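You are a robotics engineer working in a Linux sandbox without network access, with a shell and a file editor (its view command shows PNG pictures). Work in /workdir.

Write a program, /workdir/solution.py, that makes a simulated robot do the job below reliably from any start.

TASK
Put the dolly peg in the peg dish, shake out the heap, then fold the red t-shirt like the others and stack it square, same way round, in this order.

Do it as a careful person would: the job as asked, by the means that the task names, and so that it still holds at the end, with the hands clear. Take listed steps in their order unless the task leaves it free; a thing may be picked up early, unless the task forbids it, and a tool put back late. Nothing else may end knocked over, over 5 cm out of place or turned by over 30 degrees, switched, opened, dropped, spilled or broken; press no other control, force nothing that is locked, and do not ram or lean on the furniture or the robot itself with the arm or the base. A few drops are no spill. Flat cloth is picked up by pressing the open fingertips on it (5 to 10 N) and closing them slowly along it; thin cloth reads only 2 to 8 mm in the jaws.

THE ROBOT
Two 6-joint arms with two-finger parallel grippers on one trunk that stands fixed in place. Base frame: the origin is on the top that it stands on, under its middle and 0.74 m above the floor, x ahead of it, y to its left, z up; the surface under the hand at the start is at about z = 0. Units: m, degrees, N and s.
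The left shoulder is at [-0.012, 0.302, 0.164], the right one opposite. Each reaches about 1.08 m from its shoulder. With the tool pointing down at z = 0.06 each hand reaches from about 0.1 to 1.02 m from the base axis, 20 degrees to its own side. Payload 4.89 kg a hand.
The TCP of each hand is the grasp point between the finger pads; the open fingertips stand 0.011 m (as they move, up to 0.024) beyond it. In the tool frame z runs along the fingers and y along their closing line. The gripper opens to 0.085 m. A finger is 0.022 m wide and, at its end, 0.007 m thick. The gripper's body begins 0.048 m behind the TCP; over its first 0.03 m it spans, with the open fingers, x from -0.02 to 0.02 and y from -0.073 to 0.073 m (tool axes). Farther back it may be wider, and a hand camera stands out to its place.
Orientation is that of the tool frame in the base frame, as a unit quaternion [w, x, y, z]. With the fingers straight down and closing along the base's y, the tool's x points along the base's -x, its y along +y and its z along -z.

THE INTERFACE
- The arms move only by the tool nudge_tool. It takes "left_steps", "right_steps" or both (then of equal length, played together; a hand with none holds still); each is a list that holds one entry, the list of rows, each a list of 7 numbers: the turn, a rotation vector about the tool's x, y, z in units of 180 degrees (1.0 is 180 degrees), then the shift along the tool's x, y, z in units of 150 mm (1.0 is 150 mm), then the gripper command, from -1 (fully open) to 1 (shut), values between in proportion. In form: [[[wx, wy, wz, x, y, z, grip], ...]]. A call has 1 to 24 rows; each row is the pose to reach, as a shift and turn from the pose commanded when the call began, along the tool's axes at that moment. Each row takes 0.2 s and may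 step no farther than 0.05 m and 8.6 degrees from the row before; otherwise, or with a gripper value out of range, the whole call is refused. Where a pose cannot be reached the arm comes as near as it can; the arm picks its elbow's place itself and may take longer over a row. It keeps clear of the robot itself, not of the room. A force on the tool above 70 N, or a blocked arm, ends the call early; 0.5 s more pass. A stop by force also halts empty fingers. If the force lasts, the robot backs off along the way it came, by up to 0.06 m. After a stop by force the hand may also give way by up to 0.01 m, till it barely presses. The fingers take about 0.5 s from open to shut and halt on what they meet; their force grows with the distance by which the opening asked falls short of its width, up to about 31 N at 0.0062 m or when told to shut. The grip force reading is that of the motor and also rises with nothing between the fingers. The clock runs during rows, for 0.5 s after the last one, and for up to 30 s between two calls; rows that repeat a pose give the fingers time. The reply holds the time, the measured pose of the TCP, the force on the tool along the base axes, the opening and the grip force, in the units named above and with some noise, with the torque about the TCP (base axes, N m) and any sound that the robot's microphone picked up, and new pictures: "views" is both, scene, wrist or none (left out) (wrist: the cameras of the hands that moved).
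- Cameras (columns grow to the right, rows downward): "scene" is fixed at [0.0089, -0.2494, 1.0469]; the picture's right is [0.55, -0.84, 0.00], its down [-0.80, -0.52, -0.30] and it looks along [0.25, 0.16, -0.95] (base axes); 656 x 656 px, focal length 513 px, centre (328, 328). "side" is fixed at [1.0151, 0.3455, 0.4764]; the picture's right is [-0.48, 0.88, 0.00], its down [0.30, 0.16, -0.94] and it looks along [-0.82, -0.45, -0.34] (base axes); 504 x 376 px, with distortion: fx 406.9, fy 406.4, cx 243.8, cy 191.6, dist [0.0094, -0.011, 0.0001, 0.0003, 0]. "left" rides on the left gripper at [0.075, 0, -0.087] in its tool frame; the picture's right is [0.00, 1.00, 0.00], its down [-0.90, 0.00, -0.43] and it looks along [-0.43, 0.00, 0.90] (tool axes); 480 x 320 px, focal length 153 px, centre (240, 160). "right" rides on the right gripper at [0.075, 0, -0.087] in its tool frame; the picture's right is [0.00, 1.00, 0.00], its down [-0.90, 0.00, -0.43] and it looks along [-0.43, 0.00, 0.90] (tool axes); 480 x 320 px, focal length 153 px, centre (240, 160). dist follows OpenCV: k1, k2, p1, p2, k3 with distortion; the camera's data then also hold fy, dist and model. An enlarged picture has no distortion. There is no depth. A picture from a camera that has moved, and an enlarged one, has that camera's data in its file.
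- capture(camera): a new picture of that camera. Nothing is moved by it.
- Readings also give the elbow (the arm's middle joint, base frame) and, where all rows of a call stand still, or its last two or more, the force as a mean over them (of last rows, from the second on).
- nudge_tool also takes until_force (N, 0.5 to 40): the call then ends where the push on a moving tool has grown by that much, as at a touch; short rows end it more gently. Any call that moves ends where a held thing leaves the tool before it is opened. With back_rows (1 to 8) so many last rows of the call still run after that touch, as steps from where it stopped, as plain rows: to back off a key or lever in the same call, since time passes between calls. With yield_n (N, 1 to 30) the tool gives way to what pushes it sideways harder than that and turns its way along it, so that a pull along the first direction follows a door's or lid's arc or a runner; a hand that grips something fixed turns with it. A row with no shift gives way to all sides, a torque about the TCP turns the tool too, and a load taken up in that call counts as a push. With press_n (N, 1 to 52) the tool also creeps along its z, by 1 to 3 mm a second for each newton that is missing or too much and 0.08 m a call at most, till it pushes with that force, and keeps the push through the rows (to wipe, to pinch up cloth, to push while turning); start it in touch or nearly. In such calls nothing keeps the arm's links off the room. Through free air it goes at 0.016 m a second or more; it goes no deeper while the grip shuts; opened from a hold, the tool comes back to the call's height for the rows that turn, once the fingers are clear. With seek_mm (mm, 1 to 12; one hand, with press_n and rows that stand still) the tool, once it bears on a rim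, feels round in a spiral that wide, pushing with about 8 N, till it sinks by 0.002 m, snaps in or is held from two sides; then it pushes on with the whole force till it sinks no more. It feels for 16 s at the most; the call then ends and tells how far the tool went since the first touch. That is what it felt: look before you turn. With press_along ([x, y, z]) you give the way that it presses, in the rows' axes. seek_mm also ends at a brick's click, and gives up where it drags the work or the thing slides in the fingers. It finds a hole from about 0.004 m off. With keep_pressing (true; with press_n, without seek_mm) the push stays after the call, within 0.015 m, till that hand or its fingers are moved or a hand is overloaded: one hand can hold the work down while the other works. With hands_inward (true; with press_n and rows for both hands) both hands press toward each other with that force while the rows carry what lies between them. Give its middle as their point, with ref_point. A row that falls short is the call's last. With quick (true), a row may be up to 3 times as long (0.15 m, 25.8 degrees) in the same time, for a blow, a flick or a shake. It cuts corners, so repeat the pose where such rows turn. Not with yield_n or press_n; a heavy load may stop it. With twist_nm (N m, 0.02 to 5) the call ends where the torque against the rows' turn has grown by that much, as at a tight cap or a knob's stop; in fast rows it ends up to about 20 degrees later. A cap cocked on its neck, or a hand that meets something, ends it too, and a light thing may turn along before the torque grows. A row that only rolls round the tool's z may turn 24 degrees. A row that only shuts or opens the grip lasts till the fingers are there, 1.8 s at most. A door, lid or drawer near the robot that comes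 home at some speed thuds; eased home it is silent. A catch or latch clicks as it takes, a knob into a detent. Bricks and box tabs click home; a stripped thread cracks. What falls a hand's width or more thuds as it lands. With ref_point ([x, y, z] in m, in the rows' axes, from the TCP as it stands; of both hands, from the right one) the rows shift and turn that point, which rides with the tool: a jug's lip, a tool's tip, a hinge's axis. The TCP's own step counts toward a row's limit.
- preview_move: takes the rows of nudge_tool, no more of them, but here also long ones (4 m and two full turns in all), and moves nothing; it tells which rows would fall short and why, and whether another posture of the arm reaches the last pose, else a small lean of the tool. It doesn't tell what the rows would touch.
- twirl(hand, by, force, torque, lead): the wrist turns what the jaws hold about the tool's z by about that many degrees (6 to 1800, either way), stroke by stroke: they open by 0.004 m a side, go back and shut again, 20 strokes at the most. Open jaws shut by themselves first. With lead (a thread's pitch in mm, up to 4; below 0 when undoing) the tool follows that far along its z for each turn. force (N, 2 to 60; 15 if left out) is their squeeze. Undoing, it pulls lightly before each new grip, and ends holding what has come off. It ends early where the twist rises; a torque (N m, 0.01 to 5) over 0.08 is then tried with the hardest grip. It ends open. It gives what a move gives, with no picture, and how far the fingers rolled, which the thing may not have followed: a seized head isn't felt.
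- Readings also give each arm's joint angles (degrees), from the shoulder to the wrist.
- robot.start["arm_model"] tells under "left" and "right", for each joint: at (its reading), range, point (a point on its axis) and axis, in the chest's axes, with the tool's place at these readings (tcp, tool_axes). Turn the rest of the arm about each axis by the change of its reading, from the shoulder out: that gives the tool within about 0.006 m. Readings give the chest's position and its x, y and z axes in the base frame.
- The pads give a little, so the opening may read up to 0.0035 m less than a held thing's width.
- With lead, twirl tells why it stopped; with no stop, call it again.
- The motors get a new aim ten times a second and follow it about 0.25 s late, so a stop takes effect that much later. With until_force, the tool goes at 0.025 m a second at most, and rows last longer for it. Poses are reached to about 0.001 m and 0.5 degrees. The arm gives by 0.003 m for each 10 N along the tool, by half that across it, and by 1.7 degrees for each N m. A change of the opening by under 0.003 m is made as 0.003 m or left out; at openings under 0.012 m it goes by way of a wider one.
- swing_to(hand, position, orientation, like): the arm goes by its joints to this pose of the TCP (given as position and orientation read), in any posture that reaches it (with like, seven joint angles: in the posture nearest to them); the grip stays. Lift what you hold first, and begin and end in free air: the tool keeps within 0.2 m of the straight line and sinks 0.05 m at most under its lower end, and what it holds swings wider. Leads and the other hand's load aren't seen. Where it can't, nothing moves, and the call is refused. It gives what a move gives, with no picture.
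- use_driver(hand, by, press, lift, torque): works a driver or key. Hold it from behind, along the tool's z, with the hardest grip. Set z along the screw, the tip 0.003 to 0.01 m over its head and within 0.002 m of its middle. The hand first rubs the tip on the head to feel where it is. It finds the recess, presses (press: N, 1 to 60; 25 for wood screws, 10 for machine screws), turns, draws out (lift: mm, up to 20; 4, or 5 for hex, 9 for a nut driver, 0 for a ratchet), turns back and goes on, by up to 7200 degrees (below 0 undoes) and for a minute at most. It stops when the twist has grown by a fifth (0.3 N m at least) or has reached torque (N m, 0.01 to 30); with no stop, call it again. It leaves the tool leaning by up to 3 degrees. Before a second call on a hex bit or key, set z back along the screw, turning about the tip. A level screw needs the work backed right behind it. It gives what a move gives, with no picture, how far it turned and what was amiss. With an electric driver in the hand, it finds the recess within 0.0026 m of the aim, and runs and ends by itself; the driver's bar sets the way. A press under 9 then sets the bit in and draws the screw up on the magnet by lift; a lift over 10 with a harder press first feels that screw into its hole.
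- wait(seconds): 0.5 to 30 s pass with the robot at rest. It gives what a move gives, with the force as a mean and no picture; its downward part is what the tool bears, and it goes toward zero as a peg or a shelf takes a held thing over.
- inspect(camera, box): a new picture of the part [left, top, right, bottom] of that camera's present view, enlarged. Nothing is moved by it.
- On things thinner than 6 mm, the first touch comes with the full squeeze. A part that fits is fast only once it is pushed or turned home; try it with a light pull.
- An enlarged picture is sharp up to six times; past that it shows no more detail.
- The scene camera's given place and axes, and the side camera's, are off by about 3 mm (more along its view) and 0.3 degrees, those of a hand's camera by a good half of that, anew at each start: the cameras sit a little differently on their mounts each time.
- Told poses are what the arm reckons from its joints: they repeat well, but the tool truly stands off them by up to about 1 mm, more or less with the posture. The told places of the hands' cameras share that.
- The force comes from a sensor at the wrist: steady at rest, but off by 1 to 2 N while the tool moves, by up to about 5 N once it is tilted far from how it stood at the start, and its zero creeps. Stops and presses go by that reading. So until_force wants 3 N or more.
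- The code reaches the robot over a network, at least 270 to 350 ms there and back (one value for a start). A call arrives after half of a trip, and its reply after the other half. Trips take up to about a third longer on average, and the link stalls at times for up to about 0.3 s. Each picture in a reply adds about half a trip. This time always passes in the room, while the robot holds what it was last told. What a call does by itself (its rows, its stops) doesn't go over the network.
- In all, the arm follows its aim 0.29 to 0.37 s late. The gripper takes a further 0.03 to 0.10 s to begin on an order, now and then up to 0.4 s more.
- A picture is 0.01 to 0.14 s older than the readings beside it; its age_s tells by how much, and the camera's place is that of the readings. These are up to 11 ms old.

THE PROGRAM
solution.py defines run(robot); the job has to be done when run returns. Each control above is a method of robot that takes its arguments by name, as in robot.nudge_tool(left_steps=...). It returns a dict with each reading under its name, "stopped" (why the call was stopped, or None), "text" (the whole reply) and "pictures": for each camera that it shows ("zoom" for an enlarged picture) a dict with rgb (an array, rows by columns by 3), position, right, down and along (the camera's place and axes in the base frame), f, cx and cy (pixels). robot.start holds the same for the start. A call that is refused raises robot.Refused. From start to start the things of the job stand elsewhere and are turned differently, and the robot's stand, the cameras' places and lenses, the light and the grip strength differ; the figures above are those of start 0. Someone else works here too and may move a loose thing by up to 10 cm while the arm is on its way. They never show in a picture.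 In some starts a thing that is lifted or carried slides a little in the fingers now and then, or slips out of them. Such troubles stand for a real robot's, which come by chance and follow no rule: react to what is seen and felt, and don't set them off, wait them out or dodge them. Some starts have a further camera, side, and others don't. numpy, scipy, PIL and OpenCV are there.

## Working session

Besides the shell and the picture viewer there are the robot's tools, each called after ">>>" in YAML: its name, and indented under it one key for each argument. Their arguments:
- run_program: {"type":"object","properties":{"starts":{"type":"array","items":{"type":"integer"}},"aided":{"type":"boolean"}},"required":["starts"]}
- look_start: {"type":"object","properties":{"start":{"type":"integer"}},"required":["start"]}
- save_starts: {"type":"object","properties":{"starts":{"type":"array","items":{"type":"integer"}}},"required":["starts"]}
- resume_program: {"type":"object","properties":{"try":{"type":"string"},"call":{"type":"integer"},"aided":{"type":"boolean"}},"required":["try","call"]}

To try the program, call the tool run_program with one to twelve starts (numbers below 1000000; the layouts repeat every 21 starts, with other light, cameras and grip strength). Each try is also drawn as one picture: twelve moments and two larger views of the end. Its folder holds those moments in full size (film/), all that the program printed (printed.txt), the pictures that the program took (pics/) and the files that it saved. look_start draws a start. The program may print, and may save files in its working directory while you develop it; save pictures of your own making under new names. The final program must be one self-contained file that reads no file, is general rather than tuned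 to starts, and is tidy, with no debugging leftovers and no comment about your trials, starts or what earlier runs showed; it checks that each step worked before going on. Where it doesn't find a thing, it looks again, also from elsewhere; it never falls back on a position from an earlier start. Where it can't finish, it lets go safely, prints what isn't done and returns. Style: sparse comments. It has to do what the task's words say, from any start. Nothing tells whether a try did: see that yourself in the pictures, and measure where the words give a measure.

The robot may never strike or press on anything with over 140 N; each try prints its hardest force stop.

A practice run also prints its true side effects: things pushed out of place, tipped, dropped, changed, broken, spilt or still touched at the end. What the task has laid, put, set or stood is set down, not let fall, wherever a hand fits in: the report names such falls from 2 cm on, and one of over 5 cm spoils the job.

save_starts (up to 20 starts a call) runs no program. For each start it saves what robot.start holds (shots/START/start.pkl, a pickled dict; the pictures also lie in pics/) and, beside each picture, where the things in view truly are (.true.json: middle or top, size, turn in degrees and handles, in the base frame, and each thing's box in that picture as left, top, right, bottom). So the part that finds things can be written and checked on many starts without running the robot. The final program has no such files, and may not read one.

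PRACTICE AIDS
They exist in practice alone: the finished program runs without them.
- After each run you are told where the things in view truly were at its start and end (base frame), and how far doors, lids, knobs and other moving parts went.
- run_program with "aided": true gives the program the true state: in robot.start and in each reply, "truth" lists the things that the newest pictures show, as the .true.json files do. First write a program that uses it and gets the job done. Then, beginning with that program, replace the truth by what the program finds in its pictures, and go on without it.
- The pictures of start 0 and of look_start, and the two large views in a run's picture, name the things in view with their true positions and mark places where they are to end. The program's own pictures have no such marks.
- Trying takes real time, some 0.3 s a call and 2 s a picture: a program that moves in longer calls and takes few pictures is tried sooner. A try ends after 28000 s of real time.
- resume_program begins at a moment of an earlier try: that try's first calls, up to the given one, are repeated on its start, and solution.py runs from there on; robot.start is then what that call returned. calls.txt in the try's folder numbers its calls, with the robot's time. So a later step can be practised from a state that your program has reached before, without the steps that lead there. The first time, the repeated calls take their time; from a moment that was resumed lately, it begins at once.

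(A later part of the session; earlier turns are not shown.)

View /workdir/v/a.jpg

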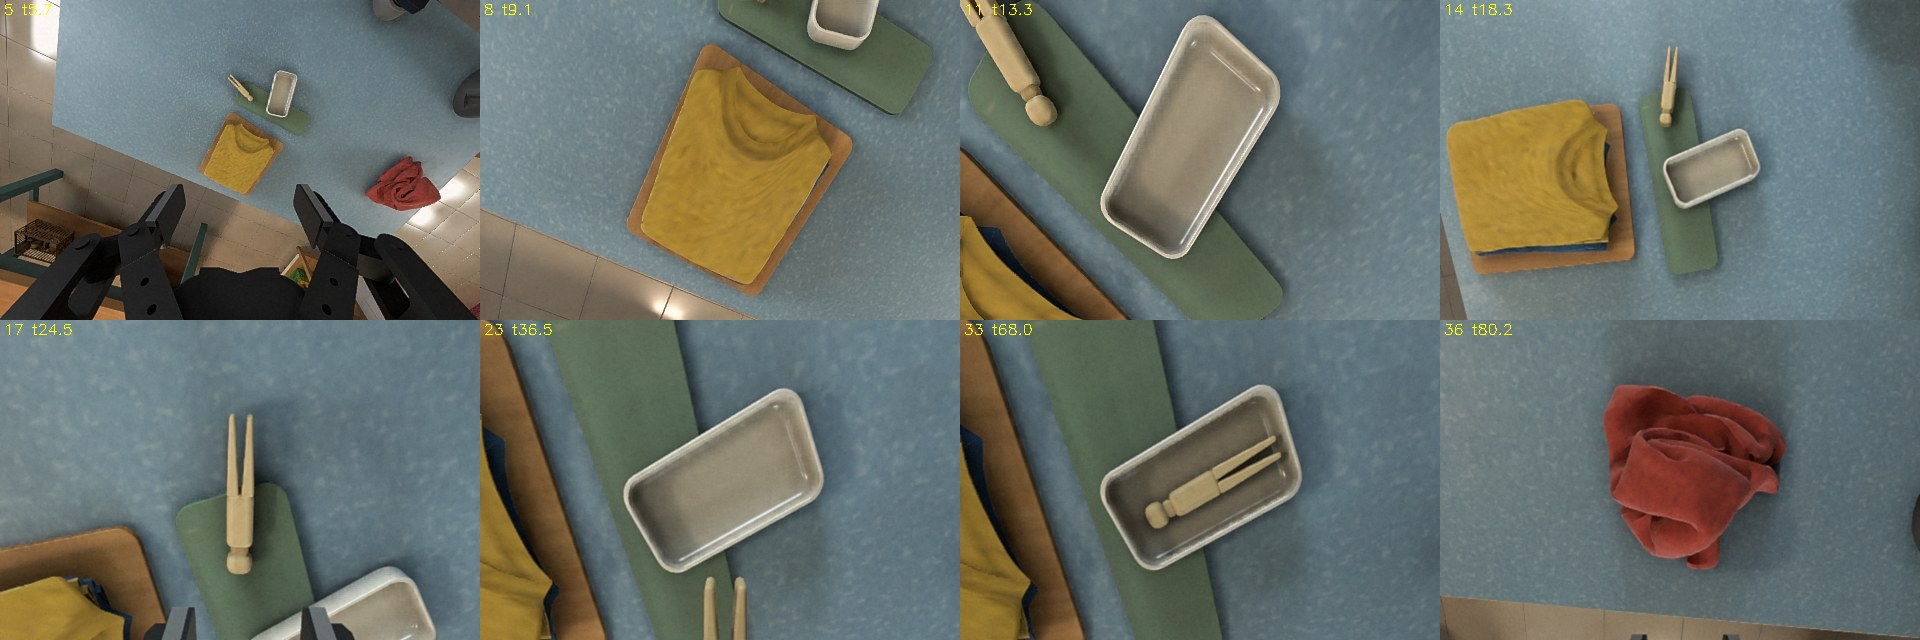

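```bash
cd /workdir; ls; wc -l src/*; cat src/g_job.py
```

```text
build.sh
dev.py
exp.py
final.sh
grid.py
lay.json
lay2.json
lc.sh
lg.sh
m.py
mock.py
old
pics
runs
sh.py
shots
solution.py
src
start0
t1.py
t10.py
t11.py
t12.py
t13.py
t14.py
t15.py
t16.py
t17.py
t18.py
t19.py
t2.py
t20.py
t21.py
t22.py
t23.py
t24.py
t25.py
t26.py
t27.py
t28.py
t29.py
t3.py
t30.py
t31.py
t32.py
t33.py
t34.py
t35.py
t36.py
t37.py
t38.py
t39.py
t4.py
t5.py
t6.py
t7.py
t8.py
t9.py
t_fk.py
tools.py
top.py
v
zs.py
    55 src/a_head.py
   336 src/b_arms.py
   175 src/c_view.py
   148 src/d_shirt.py
    27 src/e1.py
    52 src/e2.py
    34 src/e3.py
    35 src/e4.py
    54 src/e5.py
    42 src/e6.py
    34 src/e7.py
    30 src/e8.py
    42 src/e9.py
   197 src/e_room.py
   227 src/f_cloth.py
   642 src/g_job.py
    75 src/motion0.py
    49 src/util0.py
    76 src/x2.py
    29 src/x_dbg.py
     8 src/x_dev.py
     1 src/x_model.py
    63 src/x_util.py
     1 src/x_var.py
  2432 total
# ---------------------------------------------------------------- the job

LOOKOUTS = np.array([(0.45, 0.25), (0.42, -0.25), (0.25, 0.0), (0.65, 0.0), (0.6, 0.5), (0.45, -0.55)])
LATE, TOO_LATE = 2300, 2900
LOPSIDED = (0.006, 3)  # shift (m) and turn of a package as it settles, since one side is folded over the other
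LATE, TOO_LATE = 1500, 1850  #DBG


class Job:
    def __init__(self, robot):
        self.robot, self.arms = robot, Arms(robot)
        self.eyes, self.matcher, self.rng = Eyes(self.arms), Matcher(), np.random.default_rng(0)
        self.hands = None
        self.way, self.face = None, 0  # as the last step should have left the shirt: drawn out along, and +1 for front up

    # ------------------------------------------------------------ finding things

    def survey(self):
        given = self.robot.start["pictures"]
        views = [self.eyes.view(given["scene"], "scene")]
        views += [self.eyes.view({**given[h], "rgb": given[h]["rgb"][:185]}, h) for h in HANDS if h in given]
        for count, spot in enumerate(LOOKOUTS):
            views += [self.eyes.wide(self.eyes.aim(spot, 0.26)), self.eyes.wide("scene")]
            self.room = Room(views, [arm.base for arm in self.arms.arm.values()])
            if count and self.room.heap is not None and self.room.stack is not None:
                break
        else:
            raise GiveUp("the heap or the pile was not found")
        self.arms.ground, self.hands = self.room.height, Hands(self.arms, self.room)
        self.centre, self.radius = self.room.heap, 0.18
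        self.measure_pile(self.room.stack)

    def measure_pile(self, near):
        for attempt in range(6):
            found = find_pile(self.eyes.look(near, 0.18 + 0.015 * attempt, PILE_TOP, again=attempt > 0), near)
            if found:
                self.pile, self.pile_size, self.pile_colour = found
                self.room.note(pile=(self.pile, self.pile_size + 0.018, PILE_TOP))
                return
        raise GiveUp("the pile could not be made out")

    def search(self, name, hands=HANDS, near=None):
        frame = find_small(self.eyes.wide("scene"), self.room, name) or near
        for spot in [self.pile.world((0.2, 0)), *LOOKOUTS]:
            if frame:
                break
            view = self.eyes.look(spot, 0.22, hands=hands, bias=0)
            frame = find_small(view, self.room, name) or find_small(self.eyes.wide("scene"), self.room, name)
        if not frame:
            raise GiveUp(f"the {name} was not found")
        return frame

    def find_dish(self, near=None, hands=HANDS):
        for attempt in range(5):
            near = self.search("dish", hands).origin if near is None else near
            self.view = self.eyes.look(near, 0.11, DISH_TOP, hands=hands, bias=-3, again=attempt > 1)
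            dish = find_small(self.view, self.room, "dish", near, 0.145)
            if dish and norm(dish.origin - near) < 0.04:
                self.room.note(dish=(dish, DISH, DISH_TOP))
                return dish
            near = dish and dish.origin
        raise GiveUp("the dish could not be made out")

    # ------------------------------------------------------------ the peg

    def peg_plan(self, peg, dish, hands):
        """Hand and pose to take the peg so that it can be set level in the dish."""
        spots = peg.world([(along, 0) for along in (0, -0.008, 0.008, -0.018, 0.018, -0.028, 0.028)])
        fingers = spots[:, None] + lattice((-0.012, 0.012), (-0.025, 0.025)).reshape(-1, 2) @ peg.axes
        spot = spots[np.argmax(np.minimum(dish.beyond(fingers, DISH).min(1), 0.002))] if not self.in_dish(peg, dish, 0.03) else spots[0]
        options = []
        for hand in hands:
            arm = self.arms.arm[hand]
            for yaw in self.hands.yaws(hand, spot, peg.axes[1]):
                leans = lattice(np.arange(-40, 41, 5), np.arange(-20, 21, 5)).reshape(-1, 2)
                picks = pose(spot, 0.008, yaw, 0.034, leans @ Frame((0, 0), yaw).axes)
                cost = np.abs(leans) @ (0.5, 1.5) + sum(arm.strain(changed(picks, z=z), self.room.height) for z in (0.008, 0.12))
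                cost += self.peg_places(hand, picks, peg, dish)[1].min(0) + 0.02 * abs(yaw - self.arms.sent[hand][3])
                options.append((cost.min(), hand, picks[cost.argmin()]))
        log('   peg plan', [(round(o[0]), o[1], o[2][3:6].round().tolist()) for o in options])  #DBG
        return min(options, key=first)[1:]

    def peg_places(self, hand, picks, peg, dish):
        arm, picks, places = self.arms.arm[hand], np.atleast_2d(picks), []
        for yaw in self.hands.yaws(hand, dish.origin, dish.axes[1]):
            turn = Frame(dish.origin, yaw - picks[0, 3])
            places.append(pose(turn.world(picks[:, :2] - peg.origin), 0.014, yaw, 0, picks[:, 4:6] @ turn.axes))
        return np.array(places), np.array([arm.strain(p, self.room.height) + 0.02 * np.abs(p[:, 3] - picks[:, 3]) for p in places])

    @staticmethod
    def in_dish(peg, dish, slack=0.004):
        return dish.beyond(peg.world([(PEG[0] / 2, 0), (-PEG[0] / 2, 0)]), DISH).max() < slack

    def take_peg(self, peg, dish):
        """Returns the hand, its pose and the peg's frame at the grasp, or None."""
        arms, hands = self.arms, HANDS
        for attempt in range(4):
            hand, pick = self.peg_plan(peg, dish, hands)
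            above = pick.copy()
            above[:3] -= 0.14 * tool_turn(pick)[0].apply(UP)
            arms.fly({hand: above}, [pick, changed(pick, dish.origin)], rest=1)
            seen = find_small(self.eyes.zoom(hand, peg.origin, 0.1, 0.014), self.room, "peg", peg.origin, 0.14)
            if attempt == 3 or seen and norm(seen.origin - peg.origin) < 0.025 and abs(wrap(seen.angle - peg.angle, 180)) < 15:
                seen = seen or peg
                hand, pick = self.peg_plan(seen, dish, [hand])
                if abs(pick[3] - arms.sent[hand][3]) > 30:
                    arms.fly({hand: changed(pick, z=0.12)})
                if self.hands.touch({hand: np.array([changed(pick, z=0.07), changed(pick, z=-0.004)])}, 0.026, 0.002):
                    pick = changed(arms.sent[hand], z=arms.sent[hand][2] + 0.002)
                    arms.run({hand: [pick, changed(pick, opening=0), changed(pick, z=0.07, opening=0)]})
                    log('   peg grasp', pick.round(3), arms.opening(hand))  #DBG
                    if 0.007 < arms.opening(hand) < 0.024:
                        return hand, pick, seen
                    arms.run({hand: [changed(pick, z=pick[2] + 0.003, opening=0)]})
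                self.hands.let_go()
                return None
            peg = seen or self.search("peg")
        return None

    def set_peg(self, hand, pick, peg, dish):
        arms, shifts = self.arms, [0, 0.012, -0.012, 0.022, -0.022]
        for shift in shifts:
            dish = self.find_dish(dish.origin, [hand])
            if arms.opening(hand) < 0.007:
                break
            places, costs = self.peg_places(hand, pick, peg, dish)
            place = places[costs.argmin(), 0]
            place[:2] += shift * towards(place[3])
            arms.fly({hand: changed(place, z=0.11)})
            self.hands.touch({hand: np.array([changed(place, z=0.06), changed(place, z=0)])}, 0.044, 0.002)
            down = arms.sent[hand].copy()
            log('   peg down', down.round(3), arms.opening(hand))  #DBG
            if down[2] < 0.027 or shift == shifts[-1]:
                down[6] = 0.025
                arms.run({hand: [down, down, changed(down, z=0.06)]}, 0.025)
                break
            arms.run({hand: [changed(down, z=0.08)]})
        self.hands.let_go()

    def put_peg_away(self):
        dish = None
        for attempt in range(7):
            dish = self.find_dish(dish and dish.origin)
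            peg = find_small(self.view, self.room, "peg", dish.origin, 0.145, 0.02)
            log('   wood %.2f' % wood_in(self.view, dish))  #DBG
            if wood_in(self.view, dish) > 0.15 - 0.01 * attempt and (self.in_dish(peg, dish) if peg else attempt):
                return
            grasp = attempt < 6 and self.take_peg(self.search("peg", near=peg), dish)
            if grasp:
                self.set_peg(*grasp, dish)
        raise GiveUp("the peg could not be set in the dish")

    # ------------------------------------------------------------ seeing the shirt

    def red_patch(self, view, z):
        patches = [o for o in view.outlines(view.red(), z) if o.area > 0.004 and self.room.inside(o.centre) > -0.08]
        return patches[0] if patches else None

    def see(self, z=0.005):
        """Looks for the shirt where it was left, then farther afield, and returns its outline."""
        outline, spots = None, iter(LOOKOUTS)
        for attempt in range(8):
            view = self.eyes.look(self.centre, self.radius, z, again=attempt > 0)
            found = self.red_patch(view, z)
            if found:
                self.view, outline = view, found
                if view.whole(found, z) or attempt > 2:
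                    break
            wider = self.red_patch(self.eyes.wide(self.eyes.hand), z) or self.red_patch(self.eyes.wide("scene"), z)
            centre, radius = cv2.minEnclosingCircle(wider.polygon) if wider else (next(spots, self.centre), 0.3)
            self.centre, self.radius = np.array(centre), min(radius + 0.04, 0.32)
        if outline is None:
            raise GiveUp("the red t-shirt was not found")
        self.centre = outline.centre
        log('see', round(self.arms.now['time_s']), np.round(np.hstack(outline.box()), 3), round(outline.area, 3), truth(self.arms))  #DBG
        return outline

    def faces_up(self, shirt):
        nape = Frame(shirt.world(NAPE), shirt.angle)
        view = self.eyes.zoom(self.eyes.hand, nape.world((-0.035, 0)), 0.1)
        score = view.neckline(nape, 0.004, view.red())[0]
        log('   neckline %.3f' % score)  #DBG
        return score > 0.048

    # ------------------------------------------------------------ shaking out

    def surface(self, point):
        return float(self.room.height(point)) if self.room.clear(point) < 0 else 0.0

    def plan_sites(self):
        """For each way to lay the shirt and each order of the hands (+1: left hand on the left), the sites at all headings."""
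        sites = self.sites = Sites(self.arms, self.room)
        self.handed, self.places = self.handedness(), {}
        streak = np.array([(0.02, 0.04), (-0.35, 0.12), (-0.56, 0.07), (-0.56, -0.07), (-0.35, -0.12), (0.02, -0.04)])
        wedge = np.array([(0.02, 0.25), (-0.32, 0.13), (-0.32, -0.13), (0.02, -0.25)])
        back = mark("shoulder", 0)
        for order in (1, -1):
            for hand in HANDS:
                self.places[hand, order] = sites.find(streak, [(*np.array([(0, 0), (-0.5, 0)])[::order], False)], hands=[hand],
                                                      carries=[(np.zeros(2), False), (np.array([-0.54, 0]), True)])

            def laid(width, depth):
                return [(*abreast(0, width, order), False), (*abreast(-depth - 0.04, width, order), True)]
            aslant = [(*np.array([(-0.25, -0.05 * side), (-0.08, 0.14 * side)])[::-order * side], False) for side in (1, -1)]
            self.places["ends", order] = sites.find(wedge, laid(0.48, 0.3) + aslant)
            self.places["hem", order] = sites.find(PATTERN * (-1, 1), laid(0.285, 0.434) + [(*abreast(-0.394, 0.256, order), False)])
            sides = [[mark(name, side) - back for name in ("tip", "hem")] for side in (1, -1)]
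            footprint = np.vstack([PATTERN, (-0.03, -0.159), (-0.03, 0.159)]) - back
            for then in (1, -1):
                halving = [(*abreast(along, 0.14, then), False) for along in (0.015, -0.385)]
                lifting = [(*abreast(-0.345, 0.25, then), False)] * 2
                self.places["shoulder", order, then] = sites.find(footprint, laid(0.29, 0.394) + halving + lifting, sides)

    def site(self, kind, order, pair, then=None, last=False):
        """Cost and frame of the best site to which the hands can turn from a pair of points, and if last, on to the pile."""
        def cost(found):
            extra = 0 if pair is None else self.sites.winding(pair, found[1].world(abreast(0, 0.25, order)))
            if last:
                extra += self.sites.winding(found[1].world(abreast(0, 0.16, then)), self.pile.world(abreast(0, 0.16, -then)))
            return found[0] + extra, found[1]
        return min(map(cost, self.places[(kind, order, then) if then else (kind, order)]), key=first)

    def trail(self, point, closing, orders=(1, -1), shakes=1):
        """Lifts the shirt by one point, shakes it and draws it out along the table."""
        options, extras = [], []
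        for hand in HANDS:
            cost, site = min((self.site(hand, order, None) for order in orders), key=first)
            arm = self.arms.arm[hand]
            for yaw in self.hands.yaws(hand, point, closing):
                spots = np.vstack([(point + self.centre) / 2, site.world([(-0.54, 0), (-0.53, 0), (-0.03, 0), (0, 0)])])
                spin = np.clip(yaw - heading(point - arm.base[:2]), -90, 90)
                stops = pose(spots, [0.3, 0.59, 0.5, 0.04, 0.012], heading(spots - arm.base[:2]) + spin)
                options.append([{hand: p} for p in (pose(point, self.surface(point), yaw, JAWS), *stops)])
                extras.append(cost)
        pick, *stops = self.hands.cheapest(options, extras)
        hand, = pick
        end, way = stops[-1][hand][:2], unit(stops[-1][hand][:2] - stops[1][hand][:2])
        log('trail', hand, point.round(3), stops[1][hand][:2].round(2), end.round(2))  #DBG
        self.hands.pinch(pick, 0.03, [stop[hand] for stop in stops])
        self.centre, self.radius = end - 0.24 * way, 0.28
        self.hands.carry([stops[0], {hand: changed(stops[0][hand], z=0.59)}, stops[1]])
        self.hands.shake([hand], shakes)
        self.hands.carry(stops[2:])
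        self.hands.release({hand: way}, 0.01)
        self.way = way

    def lay(self, grips, site, order, face, depth, width, shake=False):
< truncated lines 337-488 >
...aken where they lie."""
        return (all(self.free(outline, lie, name, side) for side in (1, -1))
                and min(map(first, self.shares([self.grip(outline, lie, name, side) for side in (1, -1)]))) < 150)

    def shake_out(self):
        """Works the shirt until it lies open and face down; returns its frame, from the middle of the hem, and outline."""
        steps, lays, misses = [], 0, 0
        while self.arms.now["time_s"] < TOO_LATE:
            outline = self.see()
            misfit, lie = self.matcher.fit(outline)[0]
            flat_misfit, shirt, fault = self.matcher.flat(outline)
            log('   fit %.2f flat %.2f fault %.3f' % (misfit, flat_misfit, fault), lie.numbers.round(2), self.face, steps[-1:])  #DBG
            way, face, beyonds = self.way, self.face, np.zeros(2)
            self.way, self.face = None, 0
            if flat_misfit < 0.18:
                # A neck that has flopped over shows the wrong face.
                if fault < 0.035 or not face:
                    face = 1 if self.faces_up(shirt) else -1
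                reach = np.array([sleeve_reach(shirt, outline, side) for side in (1, -1)])
                log('REACH', reach.round(3), 'face', face, 'lays', lays)  #DBG
                if face < 0 and fault < 0.012 + 0.003 * lays and reach.min() > 0.22 - 0.009 * lays and self.foldable(shirt):
                    return shirt, outline
                # Held beyond the shoulder, a sleeve curls less; held by the neck, one that is doubled over falls free.
                beyonds = np.where((reach < 0.178) & (lays % 2 == 0), -0.04, np.clip(reach - 0.165, 0.01, 0.035))
                misfit, lie = flat_misfit, Lie(*shirt.world(MIDDLE), shirt.angle)
            pair = [name for name in ("shoulder", "hem") if misfit < 0.18 and self.handy(outline, lie, name)]
            try:
                if not pair or misses > 1:
                    steps.append(self.loosen(outline, way, steps))
                elif "hem" in pair and (lays % 6 == 5 or len(pair) == 1):
                    lays += 1
                    self.lay_anyhow([self.grip(outline, lie, "hem", s, misses) for s in (1, -1)], "hem", 0.434, 0.285, face)
                elif face:
                    lays += 1
                    self.turn_face_down(outline, lie, face, misses, beyonds)
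                else:
                    self.lay_anyhow([self.grip(outline, lie, "shoulder", s, misses) for s in (1, -1)], "shoulder", 0.394, 0.256)
                steps, misses = [] if pair else steps, 0
            except Dropped:
                log('   DROPPED', [self.arms.opening(h) for h in HANDS])  #DBG
                steps, misses = [*steps, "miss"], misses + 1
                self.hands.let_go()
        raise GiveUp("the shirt would not lie open")

    # ------------------------------------------------------------ folding and stacking

    def tried(self, step, *arguments):
        """Does a step with the cloth, and lets go safely if it fails."""
        try:
            step(*arguments)
        except Dropped:
            log('   DROPPED', [self.arms.opening(h) for h in HANDS])  #DBG
            self.hands.let_go()
            return False
        return True

    @staticmethod
    def fold_grip(shirt, outline, name, side, crease):
        """Point, way out and path of a place on the edge that is turned in along a crease."""
        ahead, aside = shirt.axes * [[1], [side]]
        if name == "hem":
            corner = outline.farthest(aside - 0.6 * ahead, shirt.world(mark(name, side)), 0.08)
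            point, out, slack, low = outline.nearest(corner + 0.02 * ahead + 0.005 * aside), aside, 0.004, 0.012
        else:
            point = outline.farthest(aside, shirt.world((0.325, side * 0.22)), 0.1)
            band = outline.ring[(norm(outline.ring - shirt.world((0.325, side * 0.2))) < 0.075) & ((point - outline.ring) @ aside < 0.02)]
            point = outline.nearest(band.mean(0) if len(band) else point)
            out, slack, low = outline.outward(point), 0.024, 0.024
        along, far = shirt.local(point) * (1, side)
        start, end = point - 0.007 * out, shirt.world((along, side * (2 * crease + slack - far)))
        log('   grip', name, np.round([along, far], 3))  #DBG
        share = np.arange(1, 7) / 6
        heights = low * share + 0.3 * norm(end - start) * np.sin(np.pi * share)
        return start, out, np.c_[start + np.outer((1 - np.cos(np.pi * share)) / 2, end - start), heights]

    def fold_side(self, shirt, outline, side):
        """Turns one side in: with both hands where they can, and then what still stands out."""
        crease = self.pile_size[1] / 2 - side * LOPSIDED[0] / 2
        for _ in range(4):
            over = (side * extents(shirt, outline, (0.035, 0.25, 0.28, 0.31, 0.35))).max(0) - crease
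            log('   over', side, over.round(3))  #DBG
            names = [name for name, worst in (("sleeve", over[1:].max()), ("hem", over[0])) if worst > 0.018]
            if not names:
                break
            grips = [self.fold_grip(shirt, outline, name, side, crease) for name in names]
            cost = self.hands.share_out(grips)[0]
            log('fold', side, names, round(cost))  #DBG
            self.tried(self.hands.lead, grips[:1] if cost > 80 else grips, -side * shirt.axes[1])
            outline = self.see()
        return outline

    def strip(self, shirt, outline):
        """The frame of the shirt with its sides turned in, and its fault (1 at the limit)."""
        stations = np.arange(0.03, 0.39, 0.025)
        sides = extents(shirt, outline, stations)
        slope, aside = stats.siegelslopes(sides.mean(0), stations)
        frame = Frame(shirt.world((0, aside)), shirt.angle + np.degrees(slope))
        hem = np.median(extents(frame, outline, np.linspace(-0.07, 0.07, 8), 1)[1])
        length, widths = frame.local(outline.ring)[:, 0].max() - hem, np.ptp(sides, axis=0)
        log('strip', np.round([aside, np.degrees(slope), hem, length], 3), widths.round(3))  #DBG
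        fault = max(abs(length - CUT["collar"][0]) / 0.02, np.abs(widths + 0.008 - self.pile_size[1]).max() / 0.035)
        return Frame(frame.world((hem, 0)), frame.angle), fault

    def halve(self, strip, outline, depth):
        """Brings the shoulders of the strip over onto its hem."""
        ahead, aside = strip.axes
        options = []
        for order in (1, -1):
            corners = {h: outline.farthest(ahead + 1.2 * SIDE[h] * order * aside) for h in HANDS}
            for yaws in itertools.product(*[self.hands.yaws(h, corners[h], ahead) for h in HANDS]):
                hold = Hold({h: pose(corners[h] - 0.016 * SIDE[h] * order * aside - depth * ahead, 0, yaw, 0.045,
                                     -3 * ahead - 8 * SIDE[h] * order * aside) for h, yaw in zip(HANDS, yaws)}, 8)
                options.append([hold.picks, hold.at(strip.world((0.04, 0)), 0.035, hold.line, 20 * ahead)])
        hold = Hold(self.hands.cheapest(options)[0], 8)
        along, off = strip.local(hold.middle)
        skew, end = wrap(hold.line - strip.angle - 90, 180), 0.422 - along
        log('halve', np.round([along, off, hold.width, skew], 3))  #DBG
        self.hands.pinch(hold.picks, 0.016)
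        hold.width += 0.01
        stops = [hold.at(strip.world((s, off)), z, hold.line - 2 * share * skew, 20 * share * ahead) for s, z, share in (
            (along - 0.02, 0.06, 0.15), (along - 0.09, 0.14, 0.45), (0.21, 0.185, 0.7), (end + 0.1, 0.13, 0.9), (end, 0.038, 1))]
        self.hands.carry(stops, 0.03, rest=1)
        self.centre, self.radius = strip.world((0.11, 0)), 0.18
        self.hands.release(dict.fromkeys(HANDS, -ahead), 0.015, 0.034, 0.05)

    def fold(self, shirt, outline, ease):
        """Folds the open shirt in three and then in half; returns the package, or None if a fold went wrong."""
        self.centre, self.radius = shirt.world(MIDDLE), 0.28
        outline = self.fold_side(shirt, outline, 1)
        shirt = self.matcher.settle(shirt, outline, 1)[0]
        outline = self.fold_side(shirt, outline, -1)
        for depth in (0.01, 0.015, 0.02):
            strip, fault = self.strip(shirt, outline)
            if fault > ease:
                log('BAD STRIP %.2f' % fault)  #DBG
                return None
            self.tried(self.halve, strip, outline, depth)
            outline = self.see(0.018)
            if np.ptp(outline.ring @ strip.axes[0]) < 0.38:
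                return Package(self.view, outline, strip.angle + 180, 0.025)
        return None

    def table_fault(self, folded):
        """How far a package on the table is from being fit to stack (1 at the limit); it settles a little as it is carried."""
        faults = [*np.abs(folded.size + 0.005 - self.pile_size) / 0.021, folded.jut / 0.013, (0.92 - folded.fill) / 0.08, folded.creases / 0.052]
        log('folded', folded.frame.origin.round(3), round(folded.frame.angle), 'size', folded.size.round(3), 'fill %.2f jut %.3f collar %.3f %.3f creases %.3f' % (folded.fill, folded.jut, folded.collar, folded.collar_aside, folded.creases), np.round(faults, 2))  #DBG
        return max(faults)

    def pile_fault(self, folded):
        """How far a package is from lying neat and square on the pile (1 at the limit)."""
        local = self.pile.local(folded.outline.ring)
        edges = np.abs([local.max(0), local.min(0)] - np.outer((1, -1), self.pile_size / 2))
        below = [o.ring for o in self.view.outlines(self.view.like(self.pile_colour), PILE_TOP) if o.area > 0.001]
        showing = [folded.frame.beyond(ring, folded.size) for ring in below]
        faults = [*np.abs(folded.size - self.pile_size) / 0.021, edges.max() / 0.019, folded.jut / 0.012, (0.92 - folded.fill) / 0.07,
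                  folded.creases / 0.03, (0.09 - folded.collar) / 0.042, abs(folded.collar_aside) / 0.022,
                  max([out.max() for out in showing if out.min() < 0.02], default=0) / 0.022]
        log('folded', folded.frame.origin.round(3), round(folded.frame.angle), 'size', folded.size.round(3), 'fill %.2f jut %.3f collar %.3f %.3f creases %.3f' % (folded.fill, folded.jut, folded.collar, folded.collar_aside, folded.creases), np.round(faults, 2))  #DBG
        log('RESULT', self.pile.local(folded.frame.origin).round(3), round(wrap(folded.frame.angle - self.pile.angle)), (folded.size - self.pile_size).round(3), 'fault %.2f' % max(faults))  #DBG
        return max(faults)

    def lift_over(self, folded, deeper, least):
        """Takes the folded shirt by both sides near its collar and lays it on the pile."""
        ahead, aside = folded.frame.axes
        along, options = folded.size[0] / 2 - 0.05 - deeper, []
        edges = extents(folded.frame, folded.outline, [along])[:, 0]
        for handed in (1, -1):
            spots = folded.frame.world([(along, edge - np.sign(edge) * (0.018 + deeper)) for edge in edges])[::-handed]
            for yaws in itertools.product(*[self.hands.yaws(h, spot, aside) for h, spot in zip(HANDS, spots)]):
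                hold = Hold({h: pose(spot, 0, yaw, 0.055, 10 * SIDE[h] * handed * aside) for h, spot, yaw in zip(HANDS, spots, yaws)}, 10)
                hold.width += 0.004
                options.append([hold.picks, *self.stacking_stops(hold, handed, along, edges.mean())])
        picks, *stops = self.hands.cheapest(options)
        hold = Hold(picks, 10)
        log('stack', hold.middle.round(3), round(hold.line), 'width %.3f along %.3f' % (hold.width, along))  #DBG
        self.hands.pinch(picks, 0.02)
        self.hands.check(HANDS, least)
        top = stops[0]["left"][2]
        self.hands.carry([hold.at(hold.middle - 0.03 * ahead, 0.1, hold.line), hold.at(hold.middle - 0.12 * ahead, top, hold.line), stops[0]], rest=3)
        self.centre, self.radius = self.pile.origin, 0.18
        self.hands.carry(stops[1:], 0.03, rest=1)
        log('   laid', {h: self.arms.sent[h][3:6].round().tolist() for h in HANDS})  #DBG
        outs = {h: unit(stops[-1][h][:2] - stops[-1][OTHER[h]][:2]) for h in HANDS}
        inward = max(-self.arms.sent[h][4:6] @ out for h, out in outs.items())
        self.hands.release(outs, np.clip(0.019 - 0.0004 * inward, 0.008, 0.016), 0.04)

    def stack(self, folded, ease):
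        """Brings a neat package onto the pile; returns its fault there, which is endless if it didn't get there."""
        for deeper, least in ((0, 0.0048), (0.003, 0.0048), (0.006, 0.0006)):
            if self.table_fault(folded) > ease or self.room.clear(folded.frame.origin) < 0.05:
                break
            self.measure_pile(self.pile.origin)
            if self.tried(self.lift_over, folded, deeper, least):
                outline = self.see(PILE_TOP + 0.02)
                return self.pile_fault(Package(self.view, outline, self.pile.angle, PILE_TOP + 0.027))
            outline = self.see(0.018)
            folded = Package(self.view, outline, folded.frame.angle, 0.025)
        return np.inf

    def put_shirt_away(self):
        """Shakes out, folds and stacks the shirt; where it isn't neat, begins anew and asks a little less."""
        self.plan_sites()
        dump(self)  #DBG
        for count in itertools.count():
            ease = 4 if self.arms.now["time_s"] > LATE else np.clip(0.93 + 0.07 * count, 1, 1.3)
            log('ROUND', ease, round(self.arms.now['time_s']))  #DBG
            folded = self.fold(*self.shake_out(), ease)
            fault = self.stack(folded, ease) if folded else np.inf
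            if fault <= (4 if self.arms.now["time_s"] > LATE else ease):
                break
        self.room.note(pile=(self.pile, self.pile_size + 0.018, 2 * PILE_TOP))
        if fault > 1.3:
            raise GiveUp("it is on the pile, but not quite neat and square")

    def check_peg(self):
        dish = self.find_dish(self.room.things["dish"][0].origin)
        log('   wood %.2f' % wood_in(self.view, dish))  #DBG
        if wood_in(self.view, dish) < 0.1:
            self.put_peg_away()

    def attempt(self, name, step):
        """Does a part of the job; after a mishap that no step foresaw, lets go and begins that part again."""
        for left in (2, 1, 0):
            try:
                step()
                return True
            except Exception as reason:
                import traceback; log(traceback.format_exc())  #DBG
                if self.hands:
                    self.hands.let_go()
                if isinstance(reason, GiveUp) or not left:
                    print(f"Not done: {name} ({reason})")
                    return False


def run(robot):
    if dev(robot): return  #DBG
    job = Job(robot)
    if job.attempt("the whole job", job.survey):
        put_away = job.attempt("putting the peg in the dish", job.put_peg_away)
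        job.attempt("folding and stacking the red t-shirt", job.put_shirt_away)
        if put_away:
            job.attempt("keeping the peg in the dish", job.check_peg)
        job.hands.let_go()
```

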